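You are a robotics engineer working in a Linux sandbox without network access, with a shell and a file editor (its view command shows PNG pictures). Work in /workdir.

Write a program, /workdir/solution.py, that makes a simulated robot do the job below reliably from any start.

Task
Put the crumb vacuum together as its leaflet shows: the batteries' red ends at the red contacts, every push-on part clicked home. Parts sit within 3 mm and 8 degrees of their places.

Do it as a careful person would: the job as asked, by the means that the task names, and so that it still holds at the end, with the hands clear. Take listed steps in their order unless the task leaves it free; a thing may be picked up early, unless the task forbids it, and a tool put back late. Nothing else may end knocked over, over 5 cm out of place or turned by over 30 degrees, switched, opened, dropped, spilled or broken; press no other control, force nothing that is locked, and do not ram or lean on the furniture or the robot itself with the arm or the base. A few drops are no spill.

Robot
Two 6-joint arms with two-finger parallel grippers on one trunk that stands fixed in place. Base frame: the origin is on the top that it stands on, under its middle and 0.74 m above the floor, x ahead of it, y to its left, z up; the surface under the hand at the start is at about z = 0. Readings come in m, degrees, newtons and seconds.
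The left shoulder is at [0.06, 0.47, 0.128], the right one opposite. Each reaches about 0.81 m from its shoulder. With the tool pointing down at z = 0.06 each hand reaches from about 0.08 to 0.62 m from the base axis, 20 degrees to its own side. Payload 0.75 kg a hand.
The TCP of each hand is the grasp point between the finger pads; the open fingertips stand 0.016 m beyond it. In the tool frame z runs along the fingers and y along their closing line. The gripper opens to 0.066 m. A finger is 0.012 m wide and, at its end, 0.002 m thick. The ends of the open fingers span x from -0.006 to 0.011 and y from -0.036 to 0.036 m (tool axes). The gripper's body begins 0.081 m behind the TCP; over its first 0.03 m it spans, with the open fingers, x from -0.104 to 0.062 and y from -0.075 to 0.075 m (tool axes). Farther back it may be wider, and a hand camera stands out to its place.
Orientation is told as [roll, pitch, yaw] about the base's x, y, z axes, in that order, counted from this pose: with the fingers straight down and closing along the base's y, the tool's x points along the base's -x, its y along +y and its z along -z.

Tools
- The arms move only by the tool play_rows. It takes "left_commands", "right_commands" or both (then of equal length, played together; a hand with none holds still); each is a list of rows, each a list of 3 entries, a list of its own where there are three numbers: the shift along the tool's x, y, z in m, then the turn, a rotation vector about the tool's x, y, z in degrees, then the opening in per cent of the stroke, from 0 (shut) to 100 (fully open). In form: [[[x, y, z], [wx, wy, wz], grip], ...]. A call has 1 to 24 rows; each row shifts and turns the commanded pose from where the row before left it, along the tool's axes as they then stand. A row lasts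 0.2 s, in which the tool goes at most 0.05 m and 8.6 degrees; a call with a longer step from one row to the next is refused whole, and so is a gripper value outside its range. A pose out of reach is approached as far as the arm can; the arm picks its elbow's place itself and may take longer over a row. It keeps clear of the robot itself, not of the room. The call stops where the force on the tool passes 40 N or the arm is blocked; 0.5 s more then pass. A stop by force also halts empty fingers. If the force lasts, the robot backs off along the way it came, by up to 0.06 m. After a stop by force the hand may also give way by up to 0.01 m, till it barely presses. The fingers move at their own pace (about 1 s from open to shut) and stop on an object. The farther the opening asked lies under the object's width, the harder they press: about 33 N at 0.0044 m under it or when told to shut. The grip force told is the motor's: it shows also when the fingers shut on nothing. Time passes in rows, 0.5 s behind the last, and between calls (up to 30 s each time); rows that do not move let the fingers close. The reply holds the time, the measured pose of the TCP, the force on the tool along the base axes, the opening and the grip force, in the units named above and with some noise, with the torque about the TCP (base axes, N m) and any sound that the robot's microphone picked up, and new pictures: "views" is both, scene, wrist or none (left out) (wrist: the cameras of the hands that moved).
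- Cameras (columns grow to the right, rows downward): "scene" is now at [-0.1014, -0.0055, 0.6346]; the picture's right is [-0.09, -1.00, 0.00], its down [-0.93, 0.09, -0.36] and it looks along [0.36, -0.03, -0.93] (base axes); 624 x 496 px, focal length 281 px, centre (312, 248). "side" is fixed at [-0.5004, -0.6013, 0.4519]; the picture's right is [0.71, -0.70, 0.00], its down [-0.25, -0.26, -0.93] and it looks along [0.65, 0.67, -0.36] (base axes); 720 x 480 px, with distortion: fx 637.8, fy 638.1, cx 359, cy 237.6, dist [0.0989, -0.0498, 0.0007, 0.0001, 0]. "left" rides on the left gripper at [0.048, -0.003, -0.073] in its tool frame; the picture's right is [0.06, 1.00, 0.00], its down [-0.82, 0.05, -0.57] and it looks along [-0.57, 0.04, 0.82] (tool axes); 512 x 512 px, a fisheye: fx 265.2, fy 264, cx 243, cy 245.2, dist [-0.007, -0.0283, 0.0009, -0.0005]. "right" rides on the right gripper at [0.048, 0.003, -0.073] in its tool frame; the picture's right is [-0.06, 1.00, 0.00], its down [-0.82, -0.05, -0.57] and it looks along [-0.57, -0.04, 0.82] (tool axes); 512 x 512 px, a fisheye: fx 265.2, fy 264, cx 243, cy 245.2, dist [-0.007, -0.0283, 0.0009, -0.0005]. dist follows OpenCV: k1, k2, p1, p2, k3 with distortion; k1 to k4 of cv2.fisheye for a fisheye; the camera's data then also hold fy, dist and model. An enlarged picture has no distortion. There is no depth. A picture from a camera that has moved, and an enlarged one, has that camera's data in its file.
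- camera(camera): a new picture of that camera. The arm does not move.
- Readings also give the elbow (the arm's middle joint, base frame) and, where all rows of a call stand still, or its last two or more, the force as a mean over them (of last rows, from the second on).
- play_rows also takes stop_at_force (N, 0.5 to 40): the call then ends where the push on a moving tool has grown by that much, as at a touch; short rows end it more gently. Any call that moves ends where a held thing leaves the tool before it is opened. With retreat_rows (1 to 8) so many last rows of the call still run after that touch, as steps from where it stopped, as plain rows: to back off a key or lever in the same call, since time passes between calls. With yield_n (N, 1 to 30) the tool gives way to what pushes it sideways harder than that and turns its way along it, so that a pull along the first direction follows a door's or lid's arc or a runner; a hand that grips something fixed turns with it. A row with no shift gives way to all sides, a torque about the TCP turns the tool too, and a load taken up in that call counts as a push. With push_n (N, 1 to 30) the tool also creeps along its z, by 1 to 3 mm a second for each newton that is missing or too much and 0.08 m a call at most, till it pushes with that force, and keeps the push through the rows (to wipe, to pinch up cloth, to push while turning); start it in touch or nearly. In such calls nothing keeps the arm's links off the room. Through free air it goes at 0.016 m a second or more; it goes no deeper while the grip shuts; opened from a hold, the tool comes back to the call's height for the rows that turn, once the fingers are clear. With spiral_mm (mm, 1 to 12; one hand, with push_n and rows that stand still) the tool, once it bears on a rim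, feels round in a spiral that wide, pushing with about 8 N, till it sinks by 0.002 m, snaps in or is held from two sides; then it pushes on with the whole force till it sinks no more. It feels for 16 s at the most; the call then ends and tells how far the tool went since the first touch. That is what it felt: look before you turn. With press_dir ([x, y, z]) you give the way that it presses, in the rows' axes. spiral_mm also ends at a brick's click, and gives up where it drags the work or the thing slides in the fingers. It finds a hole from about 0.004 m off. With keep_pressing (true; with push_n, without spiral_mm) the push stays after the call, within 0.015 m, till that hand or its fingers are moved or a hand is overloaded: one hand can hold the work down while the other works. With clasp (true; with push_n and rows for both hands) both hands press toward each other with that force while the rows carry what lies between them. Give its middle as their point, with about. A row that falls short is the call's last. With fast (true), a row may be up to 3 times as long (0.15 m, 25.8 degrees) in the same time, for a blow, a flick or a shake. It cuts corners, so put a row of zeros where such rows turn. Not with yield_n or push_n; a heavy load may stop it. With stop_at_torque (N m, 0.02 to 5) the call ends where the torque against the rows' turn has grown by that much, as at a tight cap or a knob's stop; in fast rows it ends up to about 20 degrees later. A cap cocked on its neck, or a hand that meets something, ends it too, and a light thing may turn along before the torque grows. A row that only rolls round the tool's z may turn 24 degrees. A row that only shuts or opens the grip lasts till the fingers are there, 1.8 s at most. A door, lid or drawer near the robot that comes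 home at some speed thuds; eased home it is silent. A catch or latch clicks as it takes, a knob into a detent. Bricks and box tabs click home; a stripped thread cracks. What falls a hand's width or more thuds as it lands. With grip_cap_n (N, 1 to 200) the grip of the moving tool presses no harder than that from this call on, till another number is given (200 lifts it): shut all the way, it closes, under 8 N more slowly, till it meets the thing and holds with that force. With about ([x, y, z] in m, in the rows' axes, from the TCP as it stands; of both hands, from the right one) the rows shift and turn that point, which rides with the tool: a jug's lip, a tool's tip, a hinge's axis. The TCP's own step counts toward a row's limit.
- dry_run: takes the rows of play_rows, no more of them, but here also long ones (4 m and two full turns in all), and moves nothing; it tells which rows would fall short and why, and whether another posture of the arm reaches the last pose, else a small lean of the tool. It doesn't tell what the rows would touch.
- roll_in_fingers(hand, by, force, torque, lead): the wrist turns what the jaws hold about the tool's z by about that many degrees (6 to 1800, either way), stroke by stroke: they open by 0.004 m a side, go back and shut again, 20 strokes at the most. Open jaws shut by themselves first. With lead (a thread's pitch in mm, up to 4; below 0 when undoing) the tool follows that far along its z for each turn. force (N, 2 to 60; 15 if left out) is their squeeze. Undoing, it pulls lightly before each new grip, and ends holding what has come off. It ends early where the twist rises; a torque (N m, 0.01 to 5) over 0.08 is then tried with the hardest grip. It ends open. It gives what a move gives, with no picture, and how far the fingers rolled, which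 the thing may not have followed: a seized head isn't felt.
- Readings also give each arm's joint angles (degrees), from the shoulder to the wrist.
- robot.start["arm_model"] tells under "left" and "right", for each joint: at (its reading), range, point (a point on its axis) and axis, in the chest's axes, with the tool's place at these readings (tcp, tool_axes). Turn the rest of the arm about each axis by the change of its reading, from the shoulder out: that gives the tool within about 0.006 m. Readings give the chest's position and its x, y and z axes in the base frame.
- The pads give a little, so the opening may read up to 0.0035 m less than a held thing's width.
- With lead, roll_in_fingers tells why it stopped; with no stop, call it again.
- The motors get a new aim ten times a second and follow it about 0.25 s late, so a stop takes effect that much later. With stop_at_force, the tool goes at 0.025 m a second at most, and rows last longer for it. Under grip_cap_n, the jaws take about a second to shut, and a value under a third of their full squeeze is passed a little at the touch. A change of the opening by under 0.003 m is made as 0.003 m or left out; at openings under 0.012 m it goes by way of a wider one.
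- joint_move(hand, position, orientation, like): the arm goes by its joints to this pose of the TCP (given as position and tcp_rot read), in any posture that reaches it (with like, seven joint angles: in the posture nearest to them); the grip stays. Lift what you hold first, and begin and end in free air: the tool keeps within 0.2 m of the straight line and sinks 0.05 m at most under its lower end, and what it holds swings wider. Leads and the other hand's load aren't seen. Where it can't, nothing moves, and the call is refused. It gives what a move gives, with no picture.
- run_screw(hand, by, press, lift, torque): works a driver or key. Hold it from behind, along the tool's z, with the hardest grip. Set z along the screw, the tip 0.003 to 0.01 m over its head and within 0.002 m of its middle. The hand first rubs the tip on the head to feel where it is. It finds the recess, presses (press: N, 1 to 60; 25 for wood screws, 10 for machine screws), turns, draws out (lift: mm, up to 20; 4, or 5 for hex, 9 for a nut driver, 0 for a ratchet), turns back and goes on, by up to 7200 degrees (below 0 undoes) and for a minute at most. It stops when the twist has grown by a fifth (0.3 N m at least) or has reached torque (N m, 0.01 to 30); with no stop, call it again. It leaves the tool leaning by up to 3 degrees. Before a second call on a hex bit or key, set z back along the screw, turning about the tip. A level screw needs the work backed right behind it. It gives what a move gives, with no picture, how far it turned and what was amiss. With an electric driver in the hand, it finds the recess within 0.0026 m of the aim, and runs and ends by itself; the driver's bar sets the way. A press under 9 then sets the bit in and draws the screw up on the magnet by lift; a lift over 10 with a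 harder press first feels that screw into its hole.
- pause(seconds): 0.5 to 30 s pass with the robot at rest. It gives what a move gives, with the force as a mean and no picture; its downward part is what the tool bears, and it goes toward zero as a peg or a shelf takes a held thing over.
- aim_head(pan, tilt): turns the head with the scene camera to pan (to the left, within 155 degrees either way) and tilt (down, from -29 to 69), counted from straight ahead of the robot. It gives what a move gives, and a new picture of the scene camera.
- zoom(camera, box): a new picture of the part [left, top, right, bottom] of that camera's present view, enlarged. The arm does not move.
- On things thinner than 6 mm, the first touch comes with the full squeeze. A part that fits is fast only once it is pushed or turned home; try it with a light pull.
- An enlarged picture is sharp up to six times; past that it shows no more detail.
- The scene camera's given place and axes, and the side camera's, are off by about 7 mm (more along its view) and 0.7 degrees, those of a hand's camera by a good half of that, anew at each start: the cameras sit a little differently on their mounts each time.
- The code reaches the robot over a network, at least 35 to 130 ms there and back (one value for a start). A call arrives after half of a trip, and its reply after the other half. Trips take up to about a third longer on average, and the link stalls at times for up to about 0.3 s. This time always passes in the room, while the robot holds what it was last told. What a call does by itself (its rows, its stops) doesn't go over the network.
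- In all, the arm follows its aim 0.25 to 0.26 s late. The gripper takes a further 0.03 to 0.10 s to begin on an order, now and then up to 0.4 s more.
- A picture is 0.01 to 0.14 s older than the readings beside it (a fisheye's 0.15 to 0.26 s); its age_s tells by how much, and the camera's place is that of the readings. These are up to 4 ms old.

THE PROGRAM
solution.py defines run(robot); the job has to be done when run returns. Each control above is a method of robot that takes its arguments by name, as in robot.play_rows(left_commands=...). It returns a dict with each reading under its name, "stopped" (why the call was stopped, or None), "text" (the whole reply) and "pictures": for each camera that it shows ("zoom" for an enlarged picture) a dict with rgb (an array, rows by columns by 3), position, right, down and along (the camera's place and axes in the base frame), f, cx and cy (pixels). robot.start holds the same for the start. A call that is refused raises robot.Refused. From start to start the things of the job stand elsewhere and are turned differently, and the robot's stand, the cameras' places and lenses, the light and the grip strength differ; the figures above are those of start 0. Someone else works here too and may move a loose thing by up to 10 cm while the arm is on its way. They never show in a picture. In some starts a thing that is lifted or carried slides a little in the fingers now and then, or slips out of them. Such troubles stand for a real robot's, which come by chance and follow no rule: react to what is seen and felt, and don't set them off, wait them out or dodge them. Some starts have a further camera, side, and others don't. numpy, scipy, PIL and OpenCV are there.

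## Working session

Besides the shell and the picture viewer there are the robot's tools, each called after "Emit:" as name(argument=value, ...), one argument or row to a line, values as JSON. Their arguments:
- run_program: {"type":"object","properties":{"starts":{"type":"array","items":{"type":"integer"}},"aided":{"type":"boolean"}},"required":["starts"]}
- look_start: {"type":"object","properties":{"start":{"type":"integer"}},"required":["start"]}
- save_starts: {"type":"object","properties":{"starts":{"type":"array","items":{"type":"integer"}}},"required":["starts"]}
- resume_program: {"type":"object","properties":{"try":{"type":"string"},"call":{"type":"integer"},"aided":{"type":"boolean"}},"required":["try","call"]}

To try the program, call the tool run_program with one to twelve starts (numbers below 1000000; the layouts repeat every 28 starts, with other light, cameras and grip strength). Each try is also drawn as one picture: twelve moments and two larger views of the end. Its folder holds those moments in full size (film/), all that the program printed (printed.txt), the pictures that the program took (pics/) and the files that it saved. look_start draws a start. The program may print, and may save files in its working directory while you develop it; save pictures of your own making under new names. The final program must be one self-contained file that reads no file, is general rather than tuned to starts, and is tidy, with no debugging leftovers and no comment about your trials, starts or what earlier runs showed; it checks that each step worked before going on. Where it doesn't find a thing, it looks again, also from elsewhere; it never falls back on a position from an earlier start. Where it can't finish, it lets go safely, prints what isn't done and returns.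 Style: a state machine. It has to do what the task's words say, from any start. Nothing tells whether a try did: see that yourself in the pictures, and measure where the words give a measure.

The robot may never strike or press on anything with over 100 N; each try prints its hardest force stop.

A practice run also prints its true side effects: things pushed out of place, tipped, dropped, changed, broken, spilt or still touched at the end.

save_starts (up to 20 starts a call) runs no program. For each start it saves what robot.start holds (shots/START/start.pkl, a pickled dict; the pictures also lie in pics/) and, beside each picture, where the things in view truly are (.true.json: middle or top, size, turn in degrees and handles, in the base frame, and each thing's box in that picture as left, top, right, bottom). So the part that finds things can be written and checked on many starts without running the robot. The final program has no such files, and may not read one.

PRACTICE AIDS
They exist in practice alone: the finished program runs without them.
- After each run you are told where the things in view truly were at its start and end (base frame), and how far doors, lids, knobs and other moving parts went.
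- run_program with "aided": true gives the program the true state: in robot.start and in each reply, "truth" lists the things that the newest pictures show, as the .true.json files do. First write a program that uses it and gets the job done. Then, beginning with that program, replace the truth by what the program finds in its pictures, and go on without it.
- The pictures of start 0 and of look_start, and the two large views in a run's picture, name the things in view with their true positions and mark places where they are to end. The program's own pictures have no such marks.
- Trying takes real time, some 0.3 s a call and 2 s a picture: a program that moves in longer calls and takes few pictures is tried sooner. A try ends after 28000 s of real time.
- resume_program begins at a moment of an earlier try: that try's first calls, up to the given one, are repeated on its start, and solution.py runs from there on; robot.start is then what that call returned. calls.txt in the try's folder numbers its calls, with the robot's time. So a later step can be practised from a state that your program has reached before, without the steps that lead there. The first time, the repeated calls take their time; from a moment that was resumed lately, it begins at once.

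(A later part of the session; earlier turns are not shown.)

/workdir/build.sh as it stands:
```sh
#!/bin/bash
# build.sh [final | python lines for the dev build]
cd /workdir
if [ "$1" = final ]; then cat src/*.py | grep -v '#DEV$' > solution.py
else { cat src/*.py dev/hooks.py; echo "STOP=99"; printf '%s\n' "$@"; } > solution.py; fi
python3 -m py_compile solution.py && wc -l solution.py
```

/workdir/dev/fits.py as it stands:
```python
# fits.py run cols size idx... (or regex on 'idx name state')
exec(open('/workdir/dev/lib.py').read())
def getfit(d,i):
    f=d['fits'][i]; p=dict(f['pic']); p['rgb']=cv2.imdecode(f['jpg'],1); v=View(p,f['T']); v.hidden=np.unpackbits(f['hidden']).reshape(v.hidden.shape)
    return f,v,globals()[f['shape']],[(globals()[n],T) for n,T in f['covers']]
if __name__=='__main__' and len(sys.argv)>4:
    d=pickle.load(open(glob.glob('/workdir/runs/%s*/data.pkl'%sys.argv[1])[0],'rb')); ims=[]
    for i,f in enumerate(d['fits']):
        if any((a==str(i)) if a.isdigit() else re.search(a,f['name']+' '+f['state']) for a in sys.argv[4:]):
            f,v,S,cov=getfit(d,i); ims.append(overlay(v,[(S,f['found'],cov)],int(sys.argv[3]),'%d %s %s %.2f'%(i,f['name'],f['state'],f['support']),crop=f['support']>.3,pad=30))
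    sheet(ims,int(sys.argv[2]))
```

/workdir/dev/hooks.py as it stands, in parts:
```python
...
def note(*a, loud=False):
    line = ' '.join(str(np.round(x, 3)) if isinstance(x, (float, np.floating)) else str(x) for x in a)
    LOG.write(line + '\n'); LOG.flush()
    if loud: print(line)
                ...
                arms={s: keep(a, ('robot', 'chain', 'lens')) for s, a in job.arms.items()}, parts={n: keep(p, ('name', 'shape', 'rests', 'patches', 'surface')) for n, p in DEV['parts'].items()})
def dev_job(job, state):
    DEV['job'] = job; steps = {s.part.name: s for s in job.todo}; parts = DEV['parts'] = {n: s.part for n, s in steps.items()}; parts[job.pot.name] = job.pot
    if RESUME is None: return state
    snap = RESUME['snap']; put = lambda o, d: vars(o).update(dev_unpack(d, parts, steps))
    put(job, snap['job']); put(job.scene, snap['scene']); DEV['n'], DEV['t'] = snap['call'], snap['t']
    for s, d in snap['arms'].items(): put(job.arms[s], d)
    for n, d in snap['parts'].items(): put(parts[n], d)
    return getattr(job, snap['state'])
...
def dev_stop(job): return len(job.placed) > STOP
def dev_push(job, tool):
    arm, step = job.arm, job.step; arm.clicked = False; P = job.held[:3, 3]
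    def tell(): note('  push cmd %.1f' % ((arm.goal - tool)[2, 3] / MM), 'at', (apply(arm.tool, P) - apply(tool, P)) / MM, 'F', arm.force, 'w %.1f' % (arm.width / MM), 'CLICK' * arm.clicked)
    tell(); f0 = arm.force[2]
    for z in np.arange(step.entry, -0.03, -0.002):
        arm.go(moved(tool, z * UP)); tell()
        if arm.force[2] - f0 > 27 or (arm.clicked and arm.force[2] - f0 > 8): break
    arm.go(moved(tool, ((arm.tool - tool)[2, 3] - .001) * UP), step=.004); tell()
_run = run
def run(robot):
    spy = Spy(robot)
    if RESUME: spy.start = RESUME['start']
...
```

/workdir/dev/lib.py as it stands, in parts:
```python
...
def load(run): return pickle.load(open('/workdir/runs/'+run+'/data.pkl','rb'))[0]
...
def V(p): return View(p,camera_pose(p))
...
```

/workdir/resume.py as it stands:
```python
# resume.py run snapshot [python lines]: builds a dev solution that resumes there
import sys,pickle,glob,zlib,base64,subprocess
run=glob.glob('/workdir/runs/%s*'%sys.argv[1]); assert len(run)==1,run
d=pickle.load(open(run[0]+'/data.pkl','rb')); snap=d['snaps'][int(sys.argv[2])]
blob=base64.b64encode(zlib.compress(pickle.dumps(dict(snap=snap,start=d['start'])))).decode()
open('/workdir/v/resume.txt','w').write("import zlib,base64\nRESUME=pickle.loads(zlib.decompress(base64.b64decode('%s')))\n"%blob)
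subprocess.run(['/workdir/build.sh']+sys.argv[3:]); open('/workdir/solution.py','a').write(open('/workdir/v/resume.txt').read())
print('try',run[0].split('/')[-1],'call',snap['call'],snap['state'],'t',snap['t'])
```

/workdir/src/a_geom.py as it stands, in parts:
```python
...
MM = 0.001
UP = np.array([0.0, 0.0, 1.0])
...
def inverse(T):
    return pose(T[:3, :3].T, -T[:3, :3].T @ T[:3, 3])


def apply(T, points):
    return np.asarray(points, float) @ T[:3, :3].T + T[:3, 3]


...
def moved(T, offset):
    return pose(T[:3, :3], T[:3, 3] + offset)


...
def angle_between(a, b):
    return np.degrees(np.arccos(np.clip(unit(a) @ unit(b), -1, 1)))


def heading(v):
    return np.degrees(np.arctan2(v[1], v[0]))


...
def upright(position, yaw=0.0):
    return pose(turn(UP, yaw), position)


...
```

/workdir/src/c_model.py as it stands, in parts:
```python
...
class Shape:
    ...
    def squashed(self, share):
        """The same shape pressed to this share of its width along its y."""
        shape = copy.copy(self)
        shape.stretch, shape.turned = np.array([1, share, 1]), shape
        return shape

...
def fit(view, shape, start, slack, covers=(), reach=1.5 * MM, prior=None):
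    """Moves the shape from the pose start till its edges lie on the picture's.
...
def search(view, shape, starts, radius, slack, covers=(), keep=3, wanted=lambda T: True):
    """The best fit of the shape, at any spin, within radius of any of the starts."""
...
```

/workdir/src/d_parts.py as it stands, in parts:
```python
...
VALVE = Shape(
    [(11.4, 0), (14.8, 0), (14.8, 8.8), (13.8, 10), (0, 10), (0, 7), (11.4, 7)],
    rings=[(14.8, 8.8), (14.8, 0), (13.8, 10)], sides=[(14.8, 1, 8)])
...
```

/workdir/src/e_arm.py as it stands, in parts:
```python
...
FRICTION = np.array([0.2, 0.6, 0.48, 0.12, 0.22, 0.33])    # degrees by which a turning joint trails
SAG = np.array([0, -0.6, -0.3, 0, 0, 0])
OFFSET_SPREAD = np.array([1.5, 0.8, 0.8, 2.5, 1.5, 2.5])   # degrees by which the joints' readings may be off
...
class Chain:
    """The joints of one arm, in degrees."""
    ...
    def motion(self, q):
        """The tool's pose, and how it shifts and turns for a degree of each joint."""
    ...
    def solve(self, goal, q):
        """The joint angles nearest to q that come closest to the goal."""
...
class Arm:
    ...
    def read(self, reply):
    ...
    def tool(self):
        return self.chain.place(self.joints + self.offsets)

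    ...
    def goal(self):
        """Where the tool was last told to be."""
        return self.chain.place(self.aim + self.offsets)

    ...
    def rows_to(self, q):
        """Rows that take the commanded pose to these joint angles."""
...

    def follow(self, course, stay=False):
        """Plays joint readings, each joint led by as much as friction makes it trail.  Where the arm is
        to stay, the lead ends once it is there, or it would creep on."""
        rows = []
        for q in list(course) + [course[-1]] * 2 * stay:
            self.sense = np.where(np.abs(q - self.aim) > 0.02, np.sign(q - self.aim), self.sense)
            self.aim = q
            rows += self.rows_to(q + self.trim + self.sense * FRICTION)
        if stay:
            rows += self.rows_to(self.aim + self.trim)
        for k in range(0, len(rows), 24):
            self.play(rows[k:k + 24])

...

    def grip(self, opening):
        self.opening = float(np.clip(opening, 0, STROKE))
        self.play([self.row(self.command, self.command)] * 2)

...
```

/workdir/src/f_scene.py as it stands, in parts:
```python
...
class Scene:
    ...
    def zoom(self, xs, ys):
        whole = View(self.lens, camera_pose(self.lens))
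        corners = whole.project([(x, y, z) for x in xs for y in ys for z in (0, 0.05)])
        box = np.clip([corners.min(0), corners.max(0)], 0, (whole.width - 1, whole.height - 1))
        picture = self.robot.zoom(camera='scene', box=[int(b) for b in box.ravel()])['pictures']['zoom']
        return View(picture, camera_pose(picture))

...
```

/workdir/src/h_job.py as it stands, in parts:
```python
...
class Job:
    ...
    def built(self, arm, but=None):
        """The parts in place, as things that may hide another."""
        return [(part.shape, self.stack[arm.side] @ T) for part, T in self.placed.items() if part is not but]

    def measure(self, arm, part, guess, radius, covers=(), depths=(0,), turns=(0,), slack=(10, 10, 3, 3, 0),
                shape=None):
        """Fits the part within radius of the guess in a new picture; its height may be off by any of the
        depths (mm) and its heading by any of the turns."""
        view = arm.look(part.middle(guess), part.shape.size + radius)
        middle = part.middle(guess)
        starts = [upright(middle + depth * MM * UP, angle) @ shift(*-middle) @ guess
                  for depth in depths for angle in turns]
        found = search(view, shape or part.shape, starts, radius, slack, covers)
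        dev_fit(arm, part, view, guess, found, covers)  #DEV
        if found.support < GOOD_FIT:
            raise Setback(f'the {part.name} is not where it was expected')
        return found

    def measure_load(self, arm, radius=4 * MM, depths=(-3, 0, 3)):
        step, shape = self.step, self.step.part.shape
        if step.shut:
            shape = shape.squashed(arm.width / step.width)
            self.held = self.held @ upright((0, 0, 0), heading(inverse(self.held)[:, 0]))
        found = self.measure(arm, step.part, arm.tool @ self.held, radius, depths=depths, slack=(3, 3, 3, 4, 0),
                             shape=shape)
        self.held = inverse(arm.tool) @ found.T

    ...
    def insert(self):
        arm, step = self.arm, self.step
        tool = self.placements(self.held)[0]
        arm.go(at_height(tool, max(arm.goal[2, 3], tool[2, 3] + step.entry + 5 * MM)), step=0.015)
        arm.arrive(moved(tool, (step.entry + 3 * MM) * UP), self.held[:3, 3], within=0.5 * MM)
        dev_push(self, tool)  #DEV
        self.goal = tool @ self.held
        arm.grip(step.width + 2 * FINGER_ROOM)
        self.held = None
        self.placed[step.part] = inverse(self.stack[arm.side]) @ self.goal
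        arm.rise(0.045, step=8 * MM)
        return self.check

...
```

```bash
cd /workdir; head -42 runs/017_start1/log.txt | cut -c1-170; python3 dev/fits.py 017 3 450 valve pot
```

```text
== [0] pick inlet valve t=59 call=37 cpu=1
  fit#0 inlet valve sup 0.89 n 455 at [ 96.22 185.9    9.8 ] d [ 0.18 -0.02  0.62] tilt 0.3 true [ 93. 185.   9.] 0
  at grip [-0.26  2.04 -0.9 ] [-0.4  0.6 -1.7]
  width 26.1 [-0.16  1.74 -0.8 ]
  fit#1 inlet valve sup 0.88 n 385 at [ 96.07 182.08  31.74] d [-0.07 -0.23  0.18] tilt 0.6 true [ 93. 182.  31.] 1
== [1] carry inlet valve t=83 call=53 cpu=2
  fit#2 inlet valve sup 0.72 n 368 at [195.26  -7.75  26.  ] d [-0.29 -0.32  1.75] tilt 1.8 true [191.  -9.  24.] 1
  fit#3 dust pot sup 0.82 n 750 at [195.45  -9.69  21.03] d [ 0.16 -0.41 -0.16] tilt 0.1 true [191. -10.  21.] 0
== [2] insert inlet valve t=88 call=58 cpu=2
  push cmd 10.0 at [ 0.01 -0.05  9.37] F [-1.1  3.7 -0.3] w 28.7 
  push cmd 7.0 at [ 0.04 -1.47  8.25] F [ 1.9 -1.5  5.9] w 28.7 
  push cmd 5.0 at [ 0.47 -2.32  7.74] F [ 0.3 -0.6  7. ] w 28.7 
  push cmd 3.0 at [ 0.61 -2.9   6.91] F [ 0.6 -1.4  8.1] w 28.7 
  push cmd 1.0 at [ 0.73 -2.69  5.91] F [ 1.6 -0.6  8. ] w 28.7 
  push cmd -1.0 at [ 0.94 -3.09  4.91] F [ 1.4 -0.1  7.4] w 28.7 
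  push cmd -3.0 at [ 1.05 -3.32  4.7 ] F [ 0.8  0.8 10.6] w 28.7 
  push cmd -5.0 at [ 1.27 -4.04  4.39] F [ 1.  -1.  13.8] w 29.0 
  push cmd -7.0 at [ 1.39 -4.49  4.28] F [ 1.4  2.6 12.9] w 29.0 
  push cmd -9.0 at [ 1.92 -5.04  3.47] F [ 0.7 -0.8 14.8] w 29.0 
  push cmd -11.0 at [ 2.13 -5.37  2.46] F [ 0.1  2.  15.9] w 29.0 
  push cmd -13.0 at [ 2.55 -6.2   0.55] F [ 0.1  3.4 15. ] w 29.0 
  push cmd -15.0 at [ 2.87 -6.42 -0.16] F [ 1.1 -0.1 16. ] w 28.7 
  push cmd -17.0 at [ 3.29 -7.25 -2.57] F [ 0.6 -0.2 15.2] w 29.0 
  push cmd -19.0 at [ 3.31 -7.48 -3.68] F [ 0.1 -0.2 18.3] w 28.4 
  push cmd -21.0 at [ 3.31 -7.48 -3.68] F [ 1.  -0.6 20.5] w 28.4 
  push cmd -23.0 at [ 3.31 -7.48 -3.68] F [ 0.5  0.2 23.3] w 28.4 
  push cmd -25.0 at [ 3.42 -7.5  -3.68] F [ 1.9  0.  26. ] w 28.4 
  push cmd -27.0 at [ 3.42 -7.6  -3.78] F [ 0.   1.9 28.1] w 28.4 
  push cmd -4.6 at [ 1.59 -2.07 -1.97] F [-1.   5.5 -3.4] w 28.4 
== [3] check inlet valve t=120 call=86 cpu=3
  fit#4 inlet valve sup 0.34 n 456 at [195.07  -9.25  21.32] d [-0.41  0.4   5.3 ] tilt 1.4 true [192. -12.  20.] 25
Traceback (most recent call last):
  File "solution.py", line 1355, in run
    try: _run(spy)
         ~~~~^^^^^
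  File "solution.py", line 1273, in run
    Job(robot).run()
    ~~~~~~~~~~~~~~^^
  File "solution.py", line 1032, in run
    state = state()
  File "solution.py", line 1266, in check
    found = self.measure(arm, step.part, self.goal, 6 * MM, self.built(arm, step.part), (0, 4, 8), slack=(5, 5, 5, 5, 0))
```

View /workdir/v/a.png

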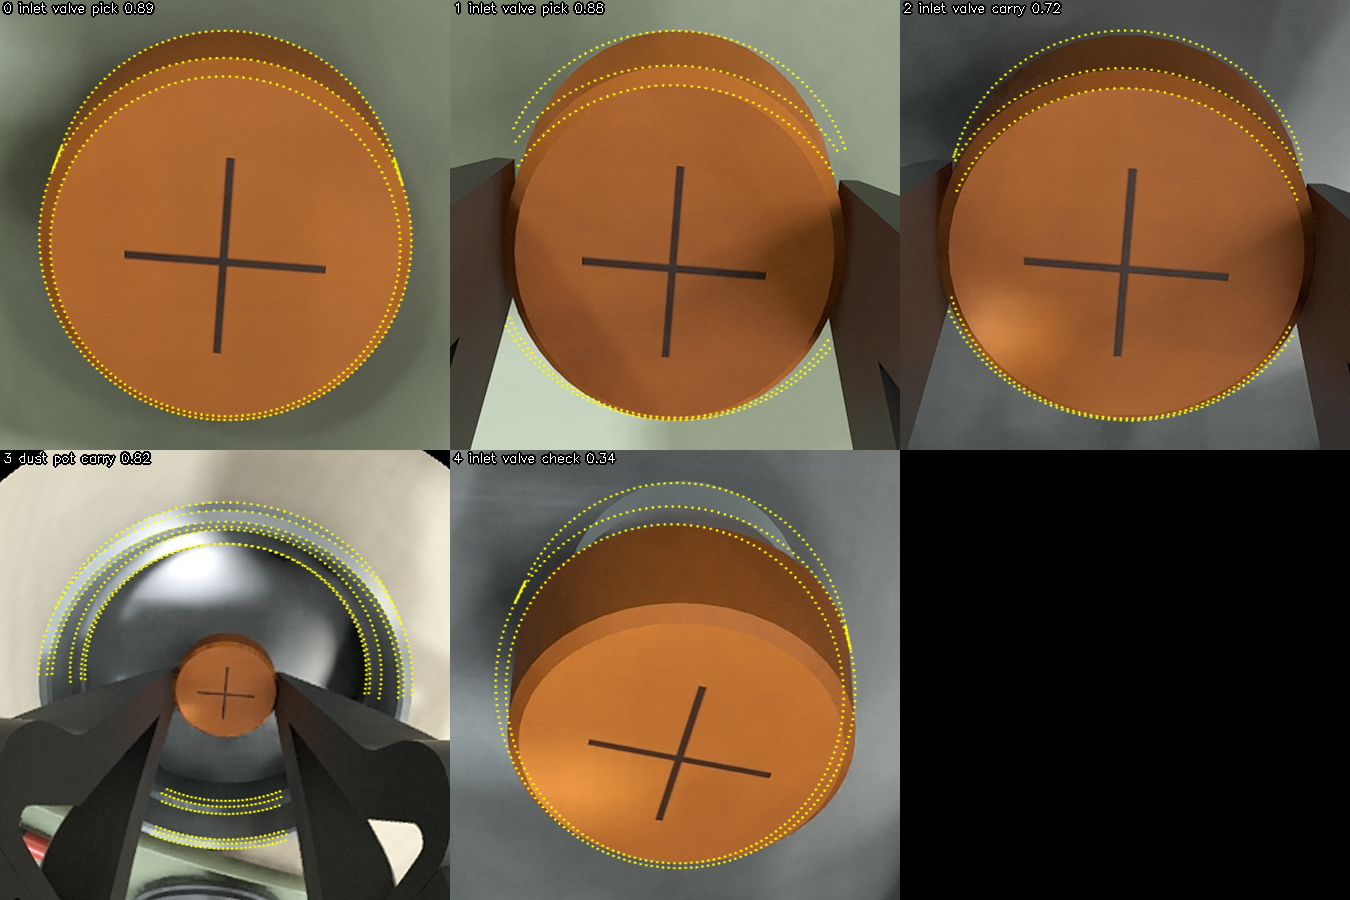

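```bash
cd /workdir; cat > dev/t19.py <<'E'
exec(open('/workdir/dev/lib.py').read())
np.set_printoptions(precision=2,suppress=True,linewidth=170)
d=pickle.load(open(glob.glob('/workdir/runs/%s*/data.pkl'%sys.argv[1])[0],'rb'))
for sd in('left','right'):
    c=Chain(d['start'],sd); A=[];B=[]
    for side,t,cm,q,F,M,w,st in d['log']:
        if cm is not None and side==sd:
            J=np.degrees(c.motion(q)[1]); A.append(cm-q); B.append(-J.T@np.r_[F,M])
    if len(A)<5: continue
    A=np.array(A);B=np.array(B)
    for j in range(6):
        p=np.polyfit(np.radians(A[:,j]),B[:,j],1); print(sd,j+1,'K %.1f'%p[0],'bias %.2f'%p[1],'res %.2f'%np.std(B[:,j]-np.polyval(p,np.radians(A[:,j]))),'lag range',A[:,j].min().round(2),A[:,j].max().round(2))
E
python3 dev/t19.py 017; python3 dev/jl.py 017 71 104 | cut -c1-150
```

```text
left 1 K 68.7 bias 0.02 res 0.23 lag range -0.31 0.39
left 2 K 251.1 bias 4.31 res 1.87 lag range -2.07 1.43
left 3 K 198.4 bias 1.63 res 0.81 lag range -0.88 1.35
left 4 K 4.2 bias 0.10 res 0.16 lag range -0.31 0.11
left 5 K 19.4 bias 0.11 res 0.63 lag range -1.67 0.2
left 6 K 2.4 bias -0.01 res 0.05 lag range -0.51 0.4
l 71.2 pick lag [-0.31 -1.24 -0.84 -0.14  0.19 -0.26] dq [0. 0. 0. 0. 0. 0.] F [-1.4 -0.1 -5.3] w40.0
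l 73.3 pick lag [-0.06 -0.72 -0.47  0.02  0.2  -0.18] dq [-0.05  1.17  0.71 -0.28 -1.92  0.25] F [-0.1  1.3 -1.6] w40.0
l 75.5 pick lag [ 0.05 -0.56 -0.49  0.06 -0.06  0.08] dq [-0.04 -0.27  0.11  0.03  0.56 -0.17] F [ 0.6 -0.7 -0.8] w40.0
l 77.7 pick lag [-0.07 -0.62 -0.49  0.05  0.03 -0.33] dq [ 0.2   0.18 -0.01  0.03 -0.27  0.58] F [ 0.1 -1.   0.4] w40.0
l 79.2 pick lag [ 0.03 -0.59 -0.74  0.03 -0.06 -0.23] dq [-0.09  1.04  0.78  0.03 -1.51 -0.09] F [-0.4  0.6 -1.7] w40.0
l 80.4 pick lag [ 0.05 -0.57 -0.74 -0.    0.01 -0.19] dq [-0.03 -0.02 -0.    0.03 -0.08 -0.04] F [-0.6 -0.6 -0.4] w26.1
l 82.6 pick lag [ 0.03 -0.53 -0.33 -0.08  0.18 -0.12] dq [ 0.02 -2.8  -1.9   0.08  4.08 -0.07] F [ 0.1 -2.1  0.8] w26.1
l 84.0 carry lag [ 0.17 -1.15 -0.76  0.11  0.07  0.11] dq [ 0.06  0.02 -0.05 -0.07  0.32  0.1 ] F [ 0.4 -1.8 -4.9] w26.1
l 88.3 carry lag [ 0.16 -1.07 -0.66 -0.09  0.05  0.09] dq [ -8.85  35.86 -53.87   0.19  18.84  11.04] F [-0.3  3.1 -0.5] w28.7
l 89.8 insert lag [-0.08 -1.99  0.01  0.07 -0.35 -0.34] dq [ 0.   -0.38  1.06 -0.   -1.68  0.02] F [  3.8 -12.8  -2.6] w28.7
l 90.6 insert lag [-0.08 -2.07 -0.79  0.06 -0.3  -0.34] dq [ 0.01 -0.14 -0.42  0.    0.86 -0.  ] F [-0.7 -0.7 -4.6] w28.7
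l 92.7 insert lag [ 0.06 -0.96 -0.63 -0.05 -0.01 -0.09] dq [ 0.06  0.06  0.94 -0.   -1.7   0.08] F [-0.5  1.5  0.9] w28.7
l 94.9 insert lag [ 0.13 -1.2  -0.88 -0.25  0.16 -0.11] dq [-0.03 -0.12  0.1   0.11 -0.19 -0.07] F [ 0.9 -0.8 -1.8] w28.7
l 97.0 insert lag [ 0.03 -0.89 -0.68 -0.08  0.03 -0.09] dq [ 0.14 -0.48 -0.37 -0.32  0.25 -0.04] F [-0.2  2.3 -1.4] w28.7
l 99.2 insert lag [-0.03 -0.9  -0.71 -0.01 -0.18 -0.09] dq [ 0.02  0.15  0.1  -0.    0.15  0.02] F [-2.5  7.9 -0.5] w28.7
l 101.3 insert lag [ 0.06 -1.09 -0.58 -0.17 -0.17  0.02] dq [-0.13  0.23 -0.11  0.21 -0.12 -0.11] F [-1.1  3.7 -0.3] w28.7
l 102.1 insert lag [ 0.26 -0.33 -0.01 -0.15 -0.25  0.38] dq [-0.    0.06  0.13  0.11 -0.59 -0.04] F [ 1.9 -1.5  5.9] w28.7
l 102.8 insert lag [ 0.28 -0.25  0.16 -0.15 -0.29  0.4 ] dq [-0.02  0.07 -0.02  0.   -0.25 -0.02] F [ 0.3 -0.6  7. ] w28.7
l 103.6 insert lag [ 0.27 -0.06  0.05 -0.15 -0.08  0.39] dq [ 0.   -0.04  0.24  0.   -0.5   0.01] F [ 0.6 -1.4  8.1] w28.7
```

```bash
cd /workdir; cat > dev/t20.py <<'E'
exec(open('/workdir/dev/lib.py').read())
np.set_printoptions(precision=2,suppress=True,linewidth=170)
d=pickle.load(open(glob.glob('/workdir/runs/%s*/data.pkl'%sys.argv[1])[0],'rb'))
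c=Chain(d['start'],'left')
for side,t,cm,q,F,M,w,st in d['log']:
    if 99<t<119:
        J=np.degrees(c.motion(q)[1]); print('%.1f'%t,'lag',cm-q,'tau',-J.T@np.r_[F,M],'F',F,'M',M)
print(q,np.degrees(c.motion(q)[1])[:3])
E
python3 dev/t20.py 017
```

```text
99.2 lag [-0.03 -0.9  -0.71 -0.01 -0.18 -0.09] tau [-0.14 -0.95 -2.62 -0.02 -1.6   0.  ] F [-2.5  7.9 -0.5] M [-0.04, -0.07, 0.0]
101.3 lag [ 0.06 -1.09 -0.58 -0.17 -0.17  0.02] tau [-0.03 -0.53 -1.29 -0.05 -0.79 -0.  ] F [-1.1  3.7 -0.3] M [0.01, 0.04, 0.0]
102.1 lag [ 0.26 -0.33 -0.01 -0.15 -0.25  0.38] tau [0.67 3.01 2.14 0.38 0.27 0.05] F [ 1.9 -1.5  5.9] M [0.16, -0.05, -0.05]
102.8 lag [ 0.28 -0.25  0.16 -0.15 -0.29  0.4 ] tau [0.04 3.44 2.05 0.11 0.02 0.02] F [ 0.3 -0.6  7. ] M [0.16, -0.03, -0.02]
103.6 lag [ 0.27 -0.06  0.05 -0.15 -0.08  0.39] tau [0.1  4.09 2.63 0.06 0.21 0.  ] F [ 0.6 -1.4  8.1] M [0.14, 0.03, 0.0]
104.4 lag [ 0.25  0.05  0.07 -0.04 -0.2   0.32] tau [0.66 4.01 2.47 0.29 0.12 0.04] F [ 1.6 -0.6  8. ] M [0.12, 0.03, -0.04]
105.1 lag [ 0.26  0.04  0.28 -0.04 -0.41  0.33] tau [ 0.65  3.56  2.04  0.27 -0.08  0.02] F [ 1.4 -0.1  7.4] M [0.21, 0.05, -0.02]
105.9 lag [ 0.27  0.21  0.35 -0.04 -0.55  0.34] tau [ 0.51  5.12  2.67  0.23 -0.22 -0.01] F [ 0.8  0.8 10.6] M [0.18, 0.01, 0.01]
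106.6 lag [ 0.27  0.27  0.59 -0.04 -0.75  0.34] tau [0.31 6.85 4.07 0.16 0.08 0.04] F [ 1.  -1.  13.8] M [0.24, 0.08, -0.04]
107.4 lag [ 0.27  0.47  0.61 -0.04 -0.77  0.33] tau [ 1.06  6.08  2.79  0.39 -0.57 -0.02] F [ 1.4  2.6 12.9] M [0.23, 0.06, 0.02]
108.2 lag [ 0.31  0.59  0.65 -0.04 -0.72  0.37] tau [0.21 7.37 4.32 0.12 0.09 0.02] F [ 0.7 -0.8 14.8] M [0.21, 0.06, -0.02]
108.9 lag [ 0.32  0.67  0.7  -0.04 -0.76  0.28] tau [ 0.38  7.66  3.75  0.11 -0.46 -0.06] F [ 0.1  2.  15.9] M [0.2, 0.07, 0.06]
109.7 lag [ 0.34  0.59  0.86 -0.04 -0.75  0.29] tau [ 0.56  7.08  3.07  0.19 -0.73 -0.04] F [ 0.1  3.4 15. ] M [0.2, 0.06, 0.04]
110.4 lag [ 0.37  0.72  0.91 -0.04 -0.81  0.32] tau [ 0.58  7.94  4.47  0.21 -0.02 -0.06] F [ 1.1 -0.1 16. ] M [0.23, 0.05, 0.06]
111.2 lag [ 0.39  0.59  1.04 -0.04 -0.72  0.33] tau [ 0.25  7.56  4.25  0.14 -0.    0.02] F [ 0.6 -0.2 15.2] M [0.21, 0.05, -0.02]
112.0 lag [ 0.38  0.71  1.02 -0.04 -0.72  0.32] tau [ 0.05  9.03  5.    0.09 -0.09 -0.02] F [ 0.1 -0.2 18.3] M [0.32, 0.02, 0.03]
112.7 lag [ 0.38  0.88  1.13 -0.04 -1.    0.32] tau [ 0.43 10.17  5.78  0.29  0.   -0.01] F [ 1.  -0.6 20.5] M [0.38, -0.02, 0.02]
113.6 lag [ 0.38  1.05  1.23 -0.04 -1.27  0.32] tau [ 0.3  11.41  6.21  0.27 -0.23 -0.02] F [ 0.5  0.2 23.3] M [0.47, -0.03, 0.03]
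114.4 lag [ 0.39  1.28  1.22 -0.04 -1.4   0.33] tau [ 1.02 12.76  7.08  0.49 -0.18 -0.08] F [ 1.9  0.  26. ] M [0.56, -0.01, 0.09]
115.1 lag [ 0.39  1.43  1.35 -0.04 -1.67  0.33] tau [ 0.37 13.53  6.89  0.29 -0.67 -0.09] F [ 0.   1.9 28.1] M [0.62, -0.04, 0.11]
116.9 lag [ 0.36 -1.6  -0.55 -0.04 -0.16  0.23] tau [ 0.18 -2.24 -2.65  0.18 -1.08  0.09] F [-1.   5.5 -3.4] M [-0.03, -0.08, -0.09]
118.1 lag [ 0.35 -1.55 -0.63 -0.04  0.17  0.21] tau [ 0.34 -0.73  0.68  0.21  0.79  0.08] F [ 2.  -4.  -2.2] M [0.08, 0.0, -0.08]
[74.59 33.01 73.43 -0.63 72.61 -0.09] [[-0.49 -0.02 -0.08 -0.18 -0.05  0.  ]
 [-0.14  0.06  0.27 -0.05  0.19  0.  ]
 [-0.   -0.5  -0.29 -0.   -0.    0.  ]]
```

```bash
cd /workdir; cat > dev/t21.py <<'E'
exec(open('/workdir/dev/fits.py').read().replace("__name__=='__main__'","False"))
import json
d=pickle.load(open('runs/014_start1/data.pkl','rb'))
fs=sorted(glob.glob('runs/015_start1/pics/*zoom.png'))[-11:]
def pic(f):
    j=json.load(open(f[:-3]+'json')); j['rgb']=cv2.imread(f)[...,::-1].copy(); return j
print({k:v for k,v in pic(fs[0]).items() if k!='rgb'})
def best(v,T,slack,cov=()):
    out=[]
    for sy in np.arange(.62,1.01,.02):
        S=VALVE.squashed(sy); f=fit(v,S,T,slack,cov); out.append((f.support,sy,f.T))
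    return max(out,key=lambda o:o[0])
T0=None
for f,w in zip(fs,(40,27.5,27.5,26.7,25.2,21.5,19.4,39.4,27,24.6,39.7)):
    p=pic(f); p['cx'],p['cy']=p.get('cx',p.get('centre',[0,0])[0]),p.get('cy',0); v=V(p)
    if T0 is None:
        T0=search(v,VALVE,[upright([.093,.185,z]) for z in(-.002,.004,.01)],.02,(10,10,10,4,0)).T
        T0=T0@upright((0,0,0),heading(T0[:3,:3].T@v.T[:3,0])-90)
    s,sy,T=best(v,T0,(10,10,10,.5,0)); print(w,'sup %.2f sy %.2f'%(s,sy),'w/W %.2f'%(w/29.6),(T-T0)[:3,3]/MM)
E
python3 dev/t21.py
```

```text
{'position': [0.096, 0.2298, 0.0967], 'right': [0.9996, -0.0289, 0.008], 'down': [-0.0283, -0.8234, 0.5668], 'along': [-0.0097, -0.5667, -0.8239], 'f': 680.8, 'cx': 249.1, 'cy': 442.6, 'age_s': 0.168}
40 sup 0.82 sy 1.00 w/W 1.35 [0.0006 0.0003 0.0007]
27.5 sup 0.76 sy 0.94 w/W 0.93 [ 0.0053 -0.075  -0.2177]
27.5 sup 0.77 sy 0.94 w/W 0.93 [ 0.0003 -0.0117 -0.2379]
26.7 sup 0.50 sy 0.94 w/W 0.90 [ 0.0109  1.1188 -1.2697]
25.2 sup 0.57 sy 0.88 w/W 0.85 [ 0.0491  1.2997 -0.8741]
21.5 sup 0.47 sy 0.78 w/W 0.73 [-0.1017  1.0552 -1.2881]
19.4 sup 0.43 sy 0.78 w/W 0.66 [-0.4276 -2.1977 -6.7231]
39.4 sup 0.37 sy 0.96 w/W 1.33 [-0.3226 -0.1308 -2.3671]
27 sup 0.48 sy 0.96 w/W 0.91 [-0.0294  0.993  -1.3923]
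24.6 sup 0.47 sy 0.88 w/W 0.83 [-0.1687  1.0228 -1.0291]
39.7 sup 0.53 sy 0.96 w/W 1.34 [-0.0437  1.6772  0.6468]
```

```bash
cd /workdir; python3 - <<'E'
s=open('dev/t21.py').read()
a=s.index('def best'); b=s.index('T0=None')
s=s[:a]+'''def best(v,T,slack,cov=(),sxs=(1,1.01,1.02,1.03,1.04,1.06),sys_=np.arange(.62,1.01,.02)):
    out=[]
    for sy in sys_:
      for sx in sxs:
        S=VALVE.squashed(sy); S.stretch[0]=sx; f=search(v,S,[T],.003,slack,cov,keep=1); out.append((f.support,sy,sx,f.T))
    return max(out,key=lambda o:o[0])
'''+s[b:]
s=s.replace("s,sy,T=best(v,T0,(10,10,10,.5,0)); print(w,'sup %.2f sy %.2f'%(s,sy)","s,sy,sx,T=best(v,T0,(10,10,.01,.5,0),sys_=min(w/29.6,1)+np.arange(-.02,.07,.01)); print(w,'sup %.2f sy %.2f sx %.2f'%(s,sy,sx)")
s+='''
d=pickle.load(open('runs/017_start1/data.pkl','rb'))
for i,w in((1,26.1),(2,28.7)):
    f,v,S,cov=getfit(d,i)
    for sy in np.arange(.86,1.02,.02):
        r=search(v,VALVE.squashed(sy),[moved(f['guess'],dz*MM*UP) for dz in(-3,0,3)],.004,(3,3,3,4,0)); print(w,'%.2f %.2f'%(sy,r.support),apply(inverse(f['tool']),r.T[:3,3])/MM)
'''
open('dev/t21.py','w').write(s)
E
python3 dev/t21.py
```

```text
{'position': [0.096, 0.2298, 0.0967], 'right': [0.9996, -0.0289, 0.008], 'down': [-0.0283, -0.8234, 0.5668], 'along': [-0.0097, -0.5667, -0.8239], 'f': 680.8, 'cx': 249.1, 'cy': 442.6, 'age_s': 0.168}
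40 sup 0.82 sy 1.00 sx 1.00 w/W 1.35 [ 0.0007  0.0001 -0.    ]
27.5 sup 0.75 sy 0.94 sx 1.00 w/W 0.93 [ 0.0289 -0.0046 -0.0002]
27.5 sup 0.76 sy 0.94 sx 1.00 w/W 0.93 [ 0.0271  0.0672 -0.0003]
26.7 sup 0.72 sy 0.90 sx 1.00 w/W 0.90 [-0.1555  1.7165  0.0003]
25.2 sup 0.70 sy 0.85 sx 1.01 w/W 0.85 [-0.0878  1.5988  0.    ]
21.5 sup 0.60 sy 0.77 sx 1.01 w/W 0.73 [0.0059 1.533  0.0001]
19.4 sup 0.55 sy 0.71 sx 1.02 w/W 0.66 [0.02   1.4164 0.0001]
39.4 sup 0.82 sy 0.99 sx 1.00 w/W 1.33 [-0.2204  1.6498  0.0003]
27 sup 0.76 sy 0.92 sx 1.00 w/W 0.91 [-0.2385  1.6578 -0.0001]
24.6 sup 0.70 sy 0.85 sx 1.01 w/W 0.83 [-0.2798  1.382   0.    ]
39.7 sup 0.77 sy 1.00 sx 1.00 w/W 1.34 [-0.3879  1.5086 -0.0005]
26.1 0.86 0.69 [ 5.0747  0.2607 15.9674]
26.1 0.88 0.87 [ 4.3163  0.2786 17.4345]
26.1 0.90 0.79 [ 3.698   0.3111 18.5583]
26.1 0.92 0.60 [ 3.5331  0.5561 18.7109]
26.1 0.94 0.50 [ 3.6166  0.3304 18.6988]
26.1 0.96 0.49 [ 3.7761 -0.1385 18.3774]
26.1 0.98 0.43 [ 3.7893  0.1975 18.4039]
26.1 1.00 0.37 [ 3.5429 -0.1924 18.7319]
26.1 1.02 0.36 [ 4.0405 -0.7975 17.7739]
28.7 0.86 0.39 [ 7.7235  0.0524 11.7163]
28.7 0.88 0.46 [ 8.0021 -0.0604 11.2372]
28.7 0.90 0.50 [ 7.2872  0.0067 12.4383]
28.7 0.92 0.59 [ 7.8011  0.2425 11.6431]
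28.7 0.94 0.62 [ 6.7771  0.24   13.3151]
28.7 0.96 0.68 [ 5.7338  0.2167 14.9682]
28.7 0.98 0.81 [ 4.7763  0.243  16.5185]
28.7 1.00 0.95 [ 4.2514  0.2626 17.6144]
28.7 1.02 0.82 [ 3.7574  0.3013 18.5204]
```

```bash
cd /workdir; python3 - <<'E'
p='src/e_arm.py'; s=open(p).read()
s=s.replace("SAG = np.array","STIFFNESS = np.array([400, 400, 290, 10, 10, 10])            # N m per radian\nSAG = np.array")
s=s.replace('''    def follow(self, course, stay=False):''','''    def follow(self, course, stay=False, lean=0.0):''')
s=s.replace("rows += self.rows_to(q + self.trim + self.sense * FRICTION)","rows += self.rows_to(q + self.trim + self.sense * FRICTION + lean)")
s=s.replace('''    def grip(self, opening''','''    def press(self, goal, point, force):
        """Aims at the goal and leans on the soft joints, so that a point of the tool bears straight down."""
        q = self.chain.solve(goal, self.aim + self.offsets)
        J = np.degrees(self.chain.motion(q)[1])
        lever = J[:3] + np.cross(J[3:].T, goal[:3, :3] @ point).T
        self.follow([q - self.offsets], lean=np.degrees(-force * lever[2] / STIFFNESS))

    def grip(self, opening''')
open(p,'w').write(s)
p='src/h_job.py'; s=open(p).read()
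s=s.replace("                shape=None):","                shapes=None):")
s=s.replace("found = search(view, shape or part.shape, starts, radius, slack, covers)","found = max((search(view, shape, starts, radius, slack, covers) for shape in shapes or [part.shape]),\n                    key=lambda f: f.support)")
a=s.index("        step, shape = self.step, self.step.part.shape"); b=s.index("        self.held = inverse(arm.tool) @ found.T")
s=s[:a]+'''        step, shapes = self.step, None
        if step.shut:
            shares = np.minimum(arm.width / step.width + np.arange(-0.01, 0.045, 0.01), 1)
            shapes = [step.part.shape.squashed(share) for share in np.unique(shares)]
            self.held = self.held @ upright((0, 0, 0), heading(inverse(self.held)[:, 0]))
        found = self.measure(arm, step.part, arm.tool @ self.held, radius, depths=depths, slack=(3, 3, 3, 4, 0),
                             shapes=shapes)
'''+s[b:]
s=s.replace("(step.entry + 3 * MM) * UP","(step.entry + 2.5 * MM) * UP")
open(p,'w').write(s)
p='dev/hooks.py'; s=open(p).read()
a=s.index("def dev_push"); b=s.index("_run = run")
s=s[:a]+'''def dev_push(job, tool):
    arm, step = job.arm, job.step; arm.clicked = False; P = job.held[:3, 3]
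    gap = lambda: (apply(arm.tool, P) - apply(tool, P))
    def tell(z, F): note('  push cmd %.1f F %.0f' % (z / MM, F), 'at', gap() / MM, 'F', arm.force, 'tilt %.1f' % angle_between(arm.tool[:3, 2], tool[:3, 2]), 'w %.1f' % (arm.width / MM), 'CLICK' * arm.clicked)
    z, F = step.entry + 2.5 * MM, 0; tell(z, F)
    while F < 26 and not arm.clicked:
        if gap()[2] - z > 1.5 * MM or z < -2 * MM: F += 3
        else: z -= 2 * MM
        arm.press(moved(tool, z * UP), P, F); tell(z, F)
    arm.press(moved(tool, gap()[2] * UP), P, 0); tell(0, 0)
'''+s[b:]
s=s.replace("def dev_job(job, state):\n","def dev_job(job, state):\n")
open(p,'w').write(s)
p='src/h_job.py'; s=open(p).read()
s=s.replace("        found = self.measure(arm, step.part, self.goal, 6 * MM, self.built(arm, step.part), (0, 4, 8), slack=(5, 5, 5, 5, 0))","        found = self.measure(arm, step.part, self.goal, 6 * MM, self.built(arm, step.part), (0, 4, 8),\n                             slack=(5, 5, 5, 5, 0))")
open(p,'w').write(s)
E
python3 resume.py 014 4 STOP=5
```

```text
1375 solution.py
try 014_start1 call 37 pick t 59.2
```

Emit:
resume_program(
  try="014_start1",
  call=37,
  aided=true,
)

```text
start 1: the program ran to its end; ended at 281 s after 174 calls; force stops 0; side effects: cv fan is still touched; picture: runs/018_start1/film.png
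truly, at the start (base frame, m): dust pot middle [0.191, -0.01, 0.021], turned 162.0 degrees; mesh filter middle [0.223, 0.183, 0.01], turned -92.0 degrees; fan wheel middle [0.071, 0.31, 0.013], turned -70.0 degrees; small motor middle [0.077, -0.274, 0.016], turned -128.0 degrees; red-tipped battery middle [0.111, -0.14, 0.011], turned -94.0 degrees; red-tipped battery middle [0.108, -0.19, 0.011], turned -94.0 degrees; inlet valve middle [0.093, 0.185, 0.009], turned -92.0 degrees; fan housing middle [0.246, 0.317, 0.02], turned -106.0 degrees; battery deck middle [0.244, -0.176, 0.019], turned -94.0 degrees; top shell middle [0.236, -0.3, 0.029], turned -94.0 degrees; push button middle [-0.001, -0.24, 0.01], turned 156.0 degrees; crumb vacuum leaflet middle [0.483, 0.022, 0.133], turned -101.0 degrees; green parts tray middle [0.18, -0.234, 0.011], turned -94.0 degrees; green parts tray middle [0.165, 0.248, 0.007], turned -92.0 degrees; yellow cloth middle [0.319, -0.551, 0.019], its own corners [[0.415, -0.625, 0.001], [0.371, -0.531, 0.001], [0.205, -0.461, 0.001], [0.344, -0.548, 0.047]], 27% lying open
truly, at the end (base frame, m): dust pot middle [0.215, -0.082, 0.021], turned 155.0 degrees; mesh filter middle [0.215, -0.082, 0.035], turned -79.0 degrees; fan wheel middle [0.194, -0.012, 0.065], turned -57.0 degrees; small motor middle [0.074, -0.298, 0.016], turned -131.0 degrees; red-tipped battery middle [0.115, -0.164, 0.011], turned -96.0 degrees; red-tipped battery middle [0.11, -0.214, 0.011], turned -96.0 degrees; inlet valve middle [0.215, -0.082, 0.017], turned -82.0 degrees; fan housing middle [0.215, -0.088, 0.055], turned -144.0 degrees; battery deck middle [0.246, -0.205, 0.019], turned -96.0 degrees; top shell middle [0.233, -0.328, 0.029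], turned -96.0 degrees; push button middle [-0.001, -0.24, 0.01], turned 156.0 degrees; green parts tray middle [0.179, -0.261, 0.011], turned -96.0 degrees; yellow cloth middle [0.319, -0.551, 0.019], its own corners [[0.415, -0.625, 0.001], [0.371, -0.531, 0.001], [0.205, -0.461, 0.001], [0.344, -0.548, 0.047]], 27% lying open; green parts tray middle [0.165, 0.248, 0.007], turned -92.0 degrees; crumb vacuum leaflet middle [0.483, 0.022, 0.133], turned -101.0 degrees
e 1040, in run
    state = state()
  File "solution.py", line 1257, in carry
    self.measure_base(arm, step.base, 0.01, (-3, 0, 3))
    ~~~~~~~~~~~~~~~~~^^^^^^^^^^^^^^^^^^^^^^^^^^^^^^^^^^
  File "solution.py", line 1119, in measure_base
    T = self.measure(arm, base, guess, radius, covers, depths, slack=(10, 10, 1.5, 0.7, 0)).T
        ~~~~~~~~~~~~^^^^^^^^^^^^^^^^^^^^^^^^^^^^^^^^^^^^^^^^^^^^^^^^^^^^^^^^^^^^^^^^^^^^^^^
  File "solution.py", line 1100, in measure
    raise Setback(f'the {part.name} is not where it was expected')
<run_path>.Setback: the fan housing is not where it was expected
```

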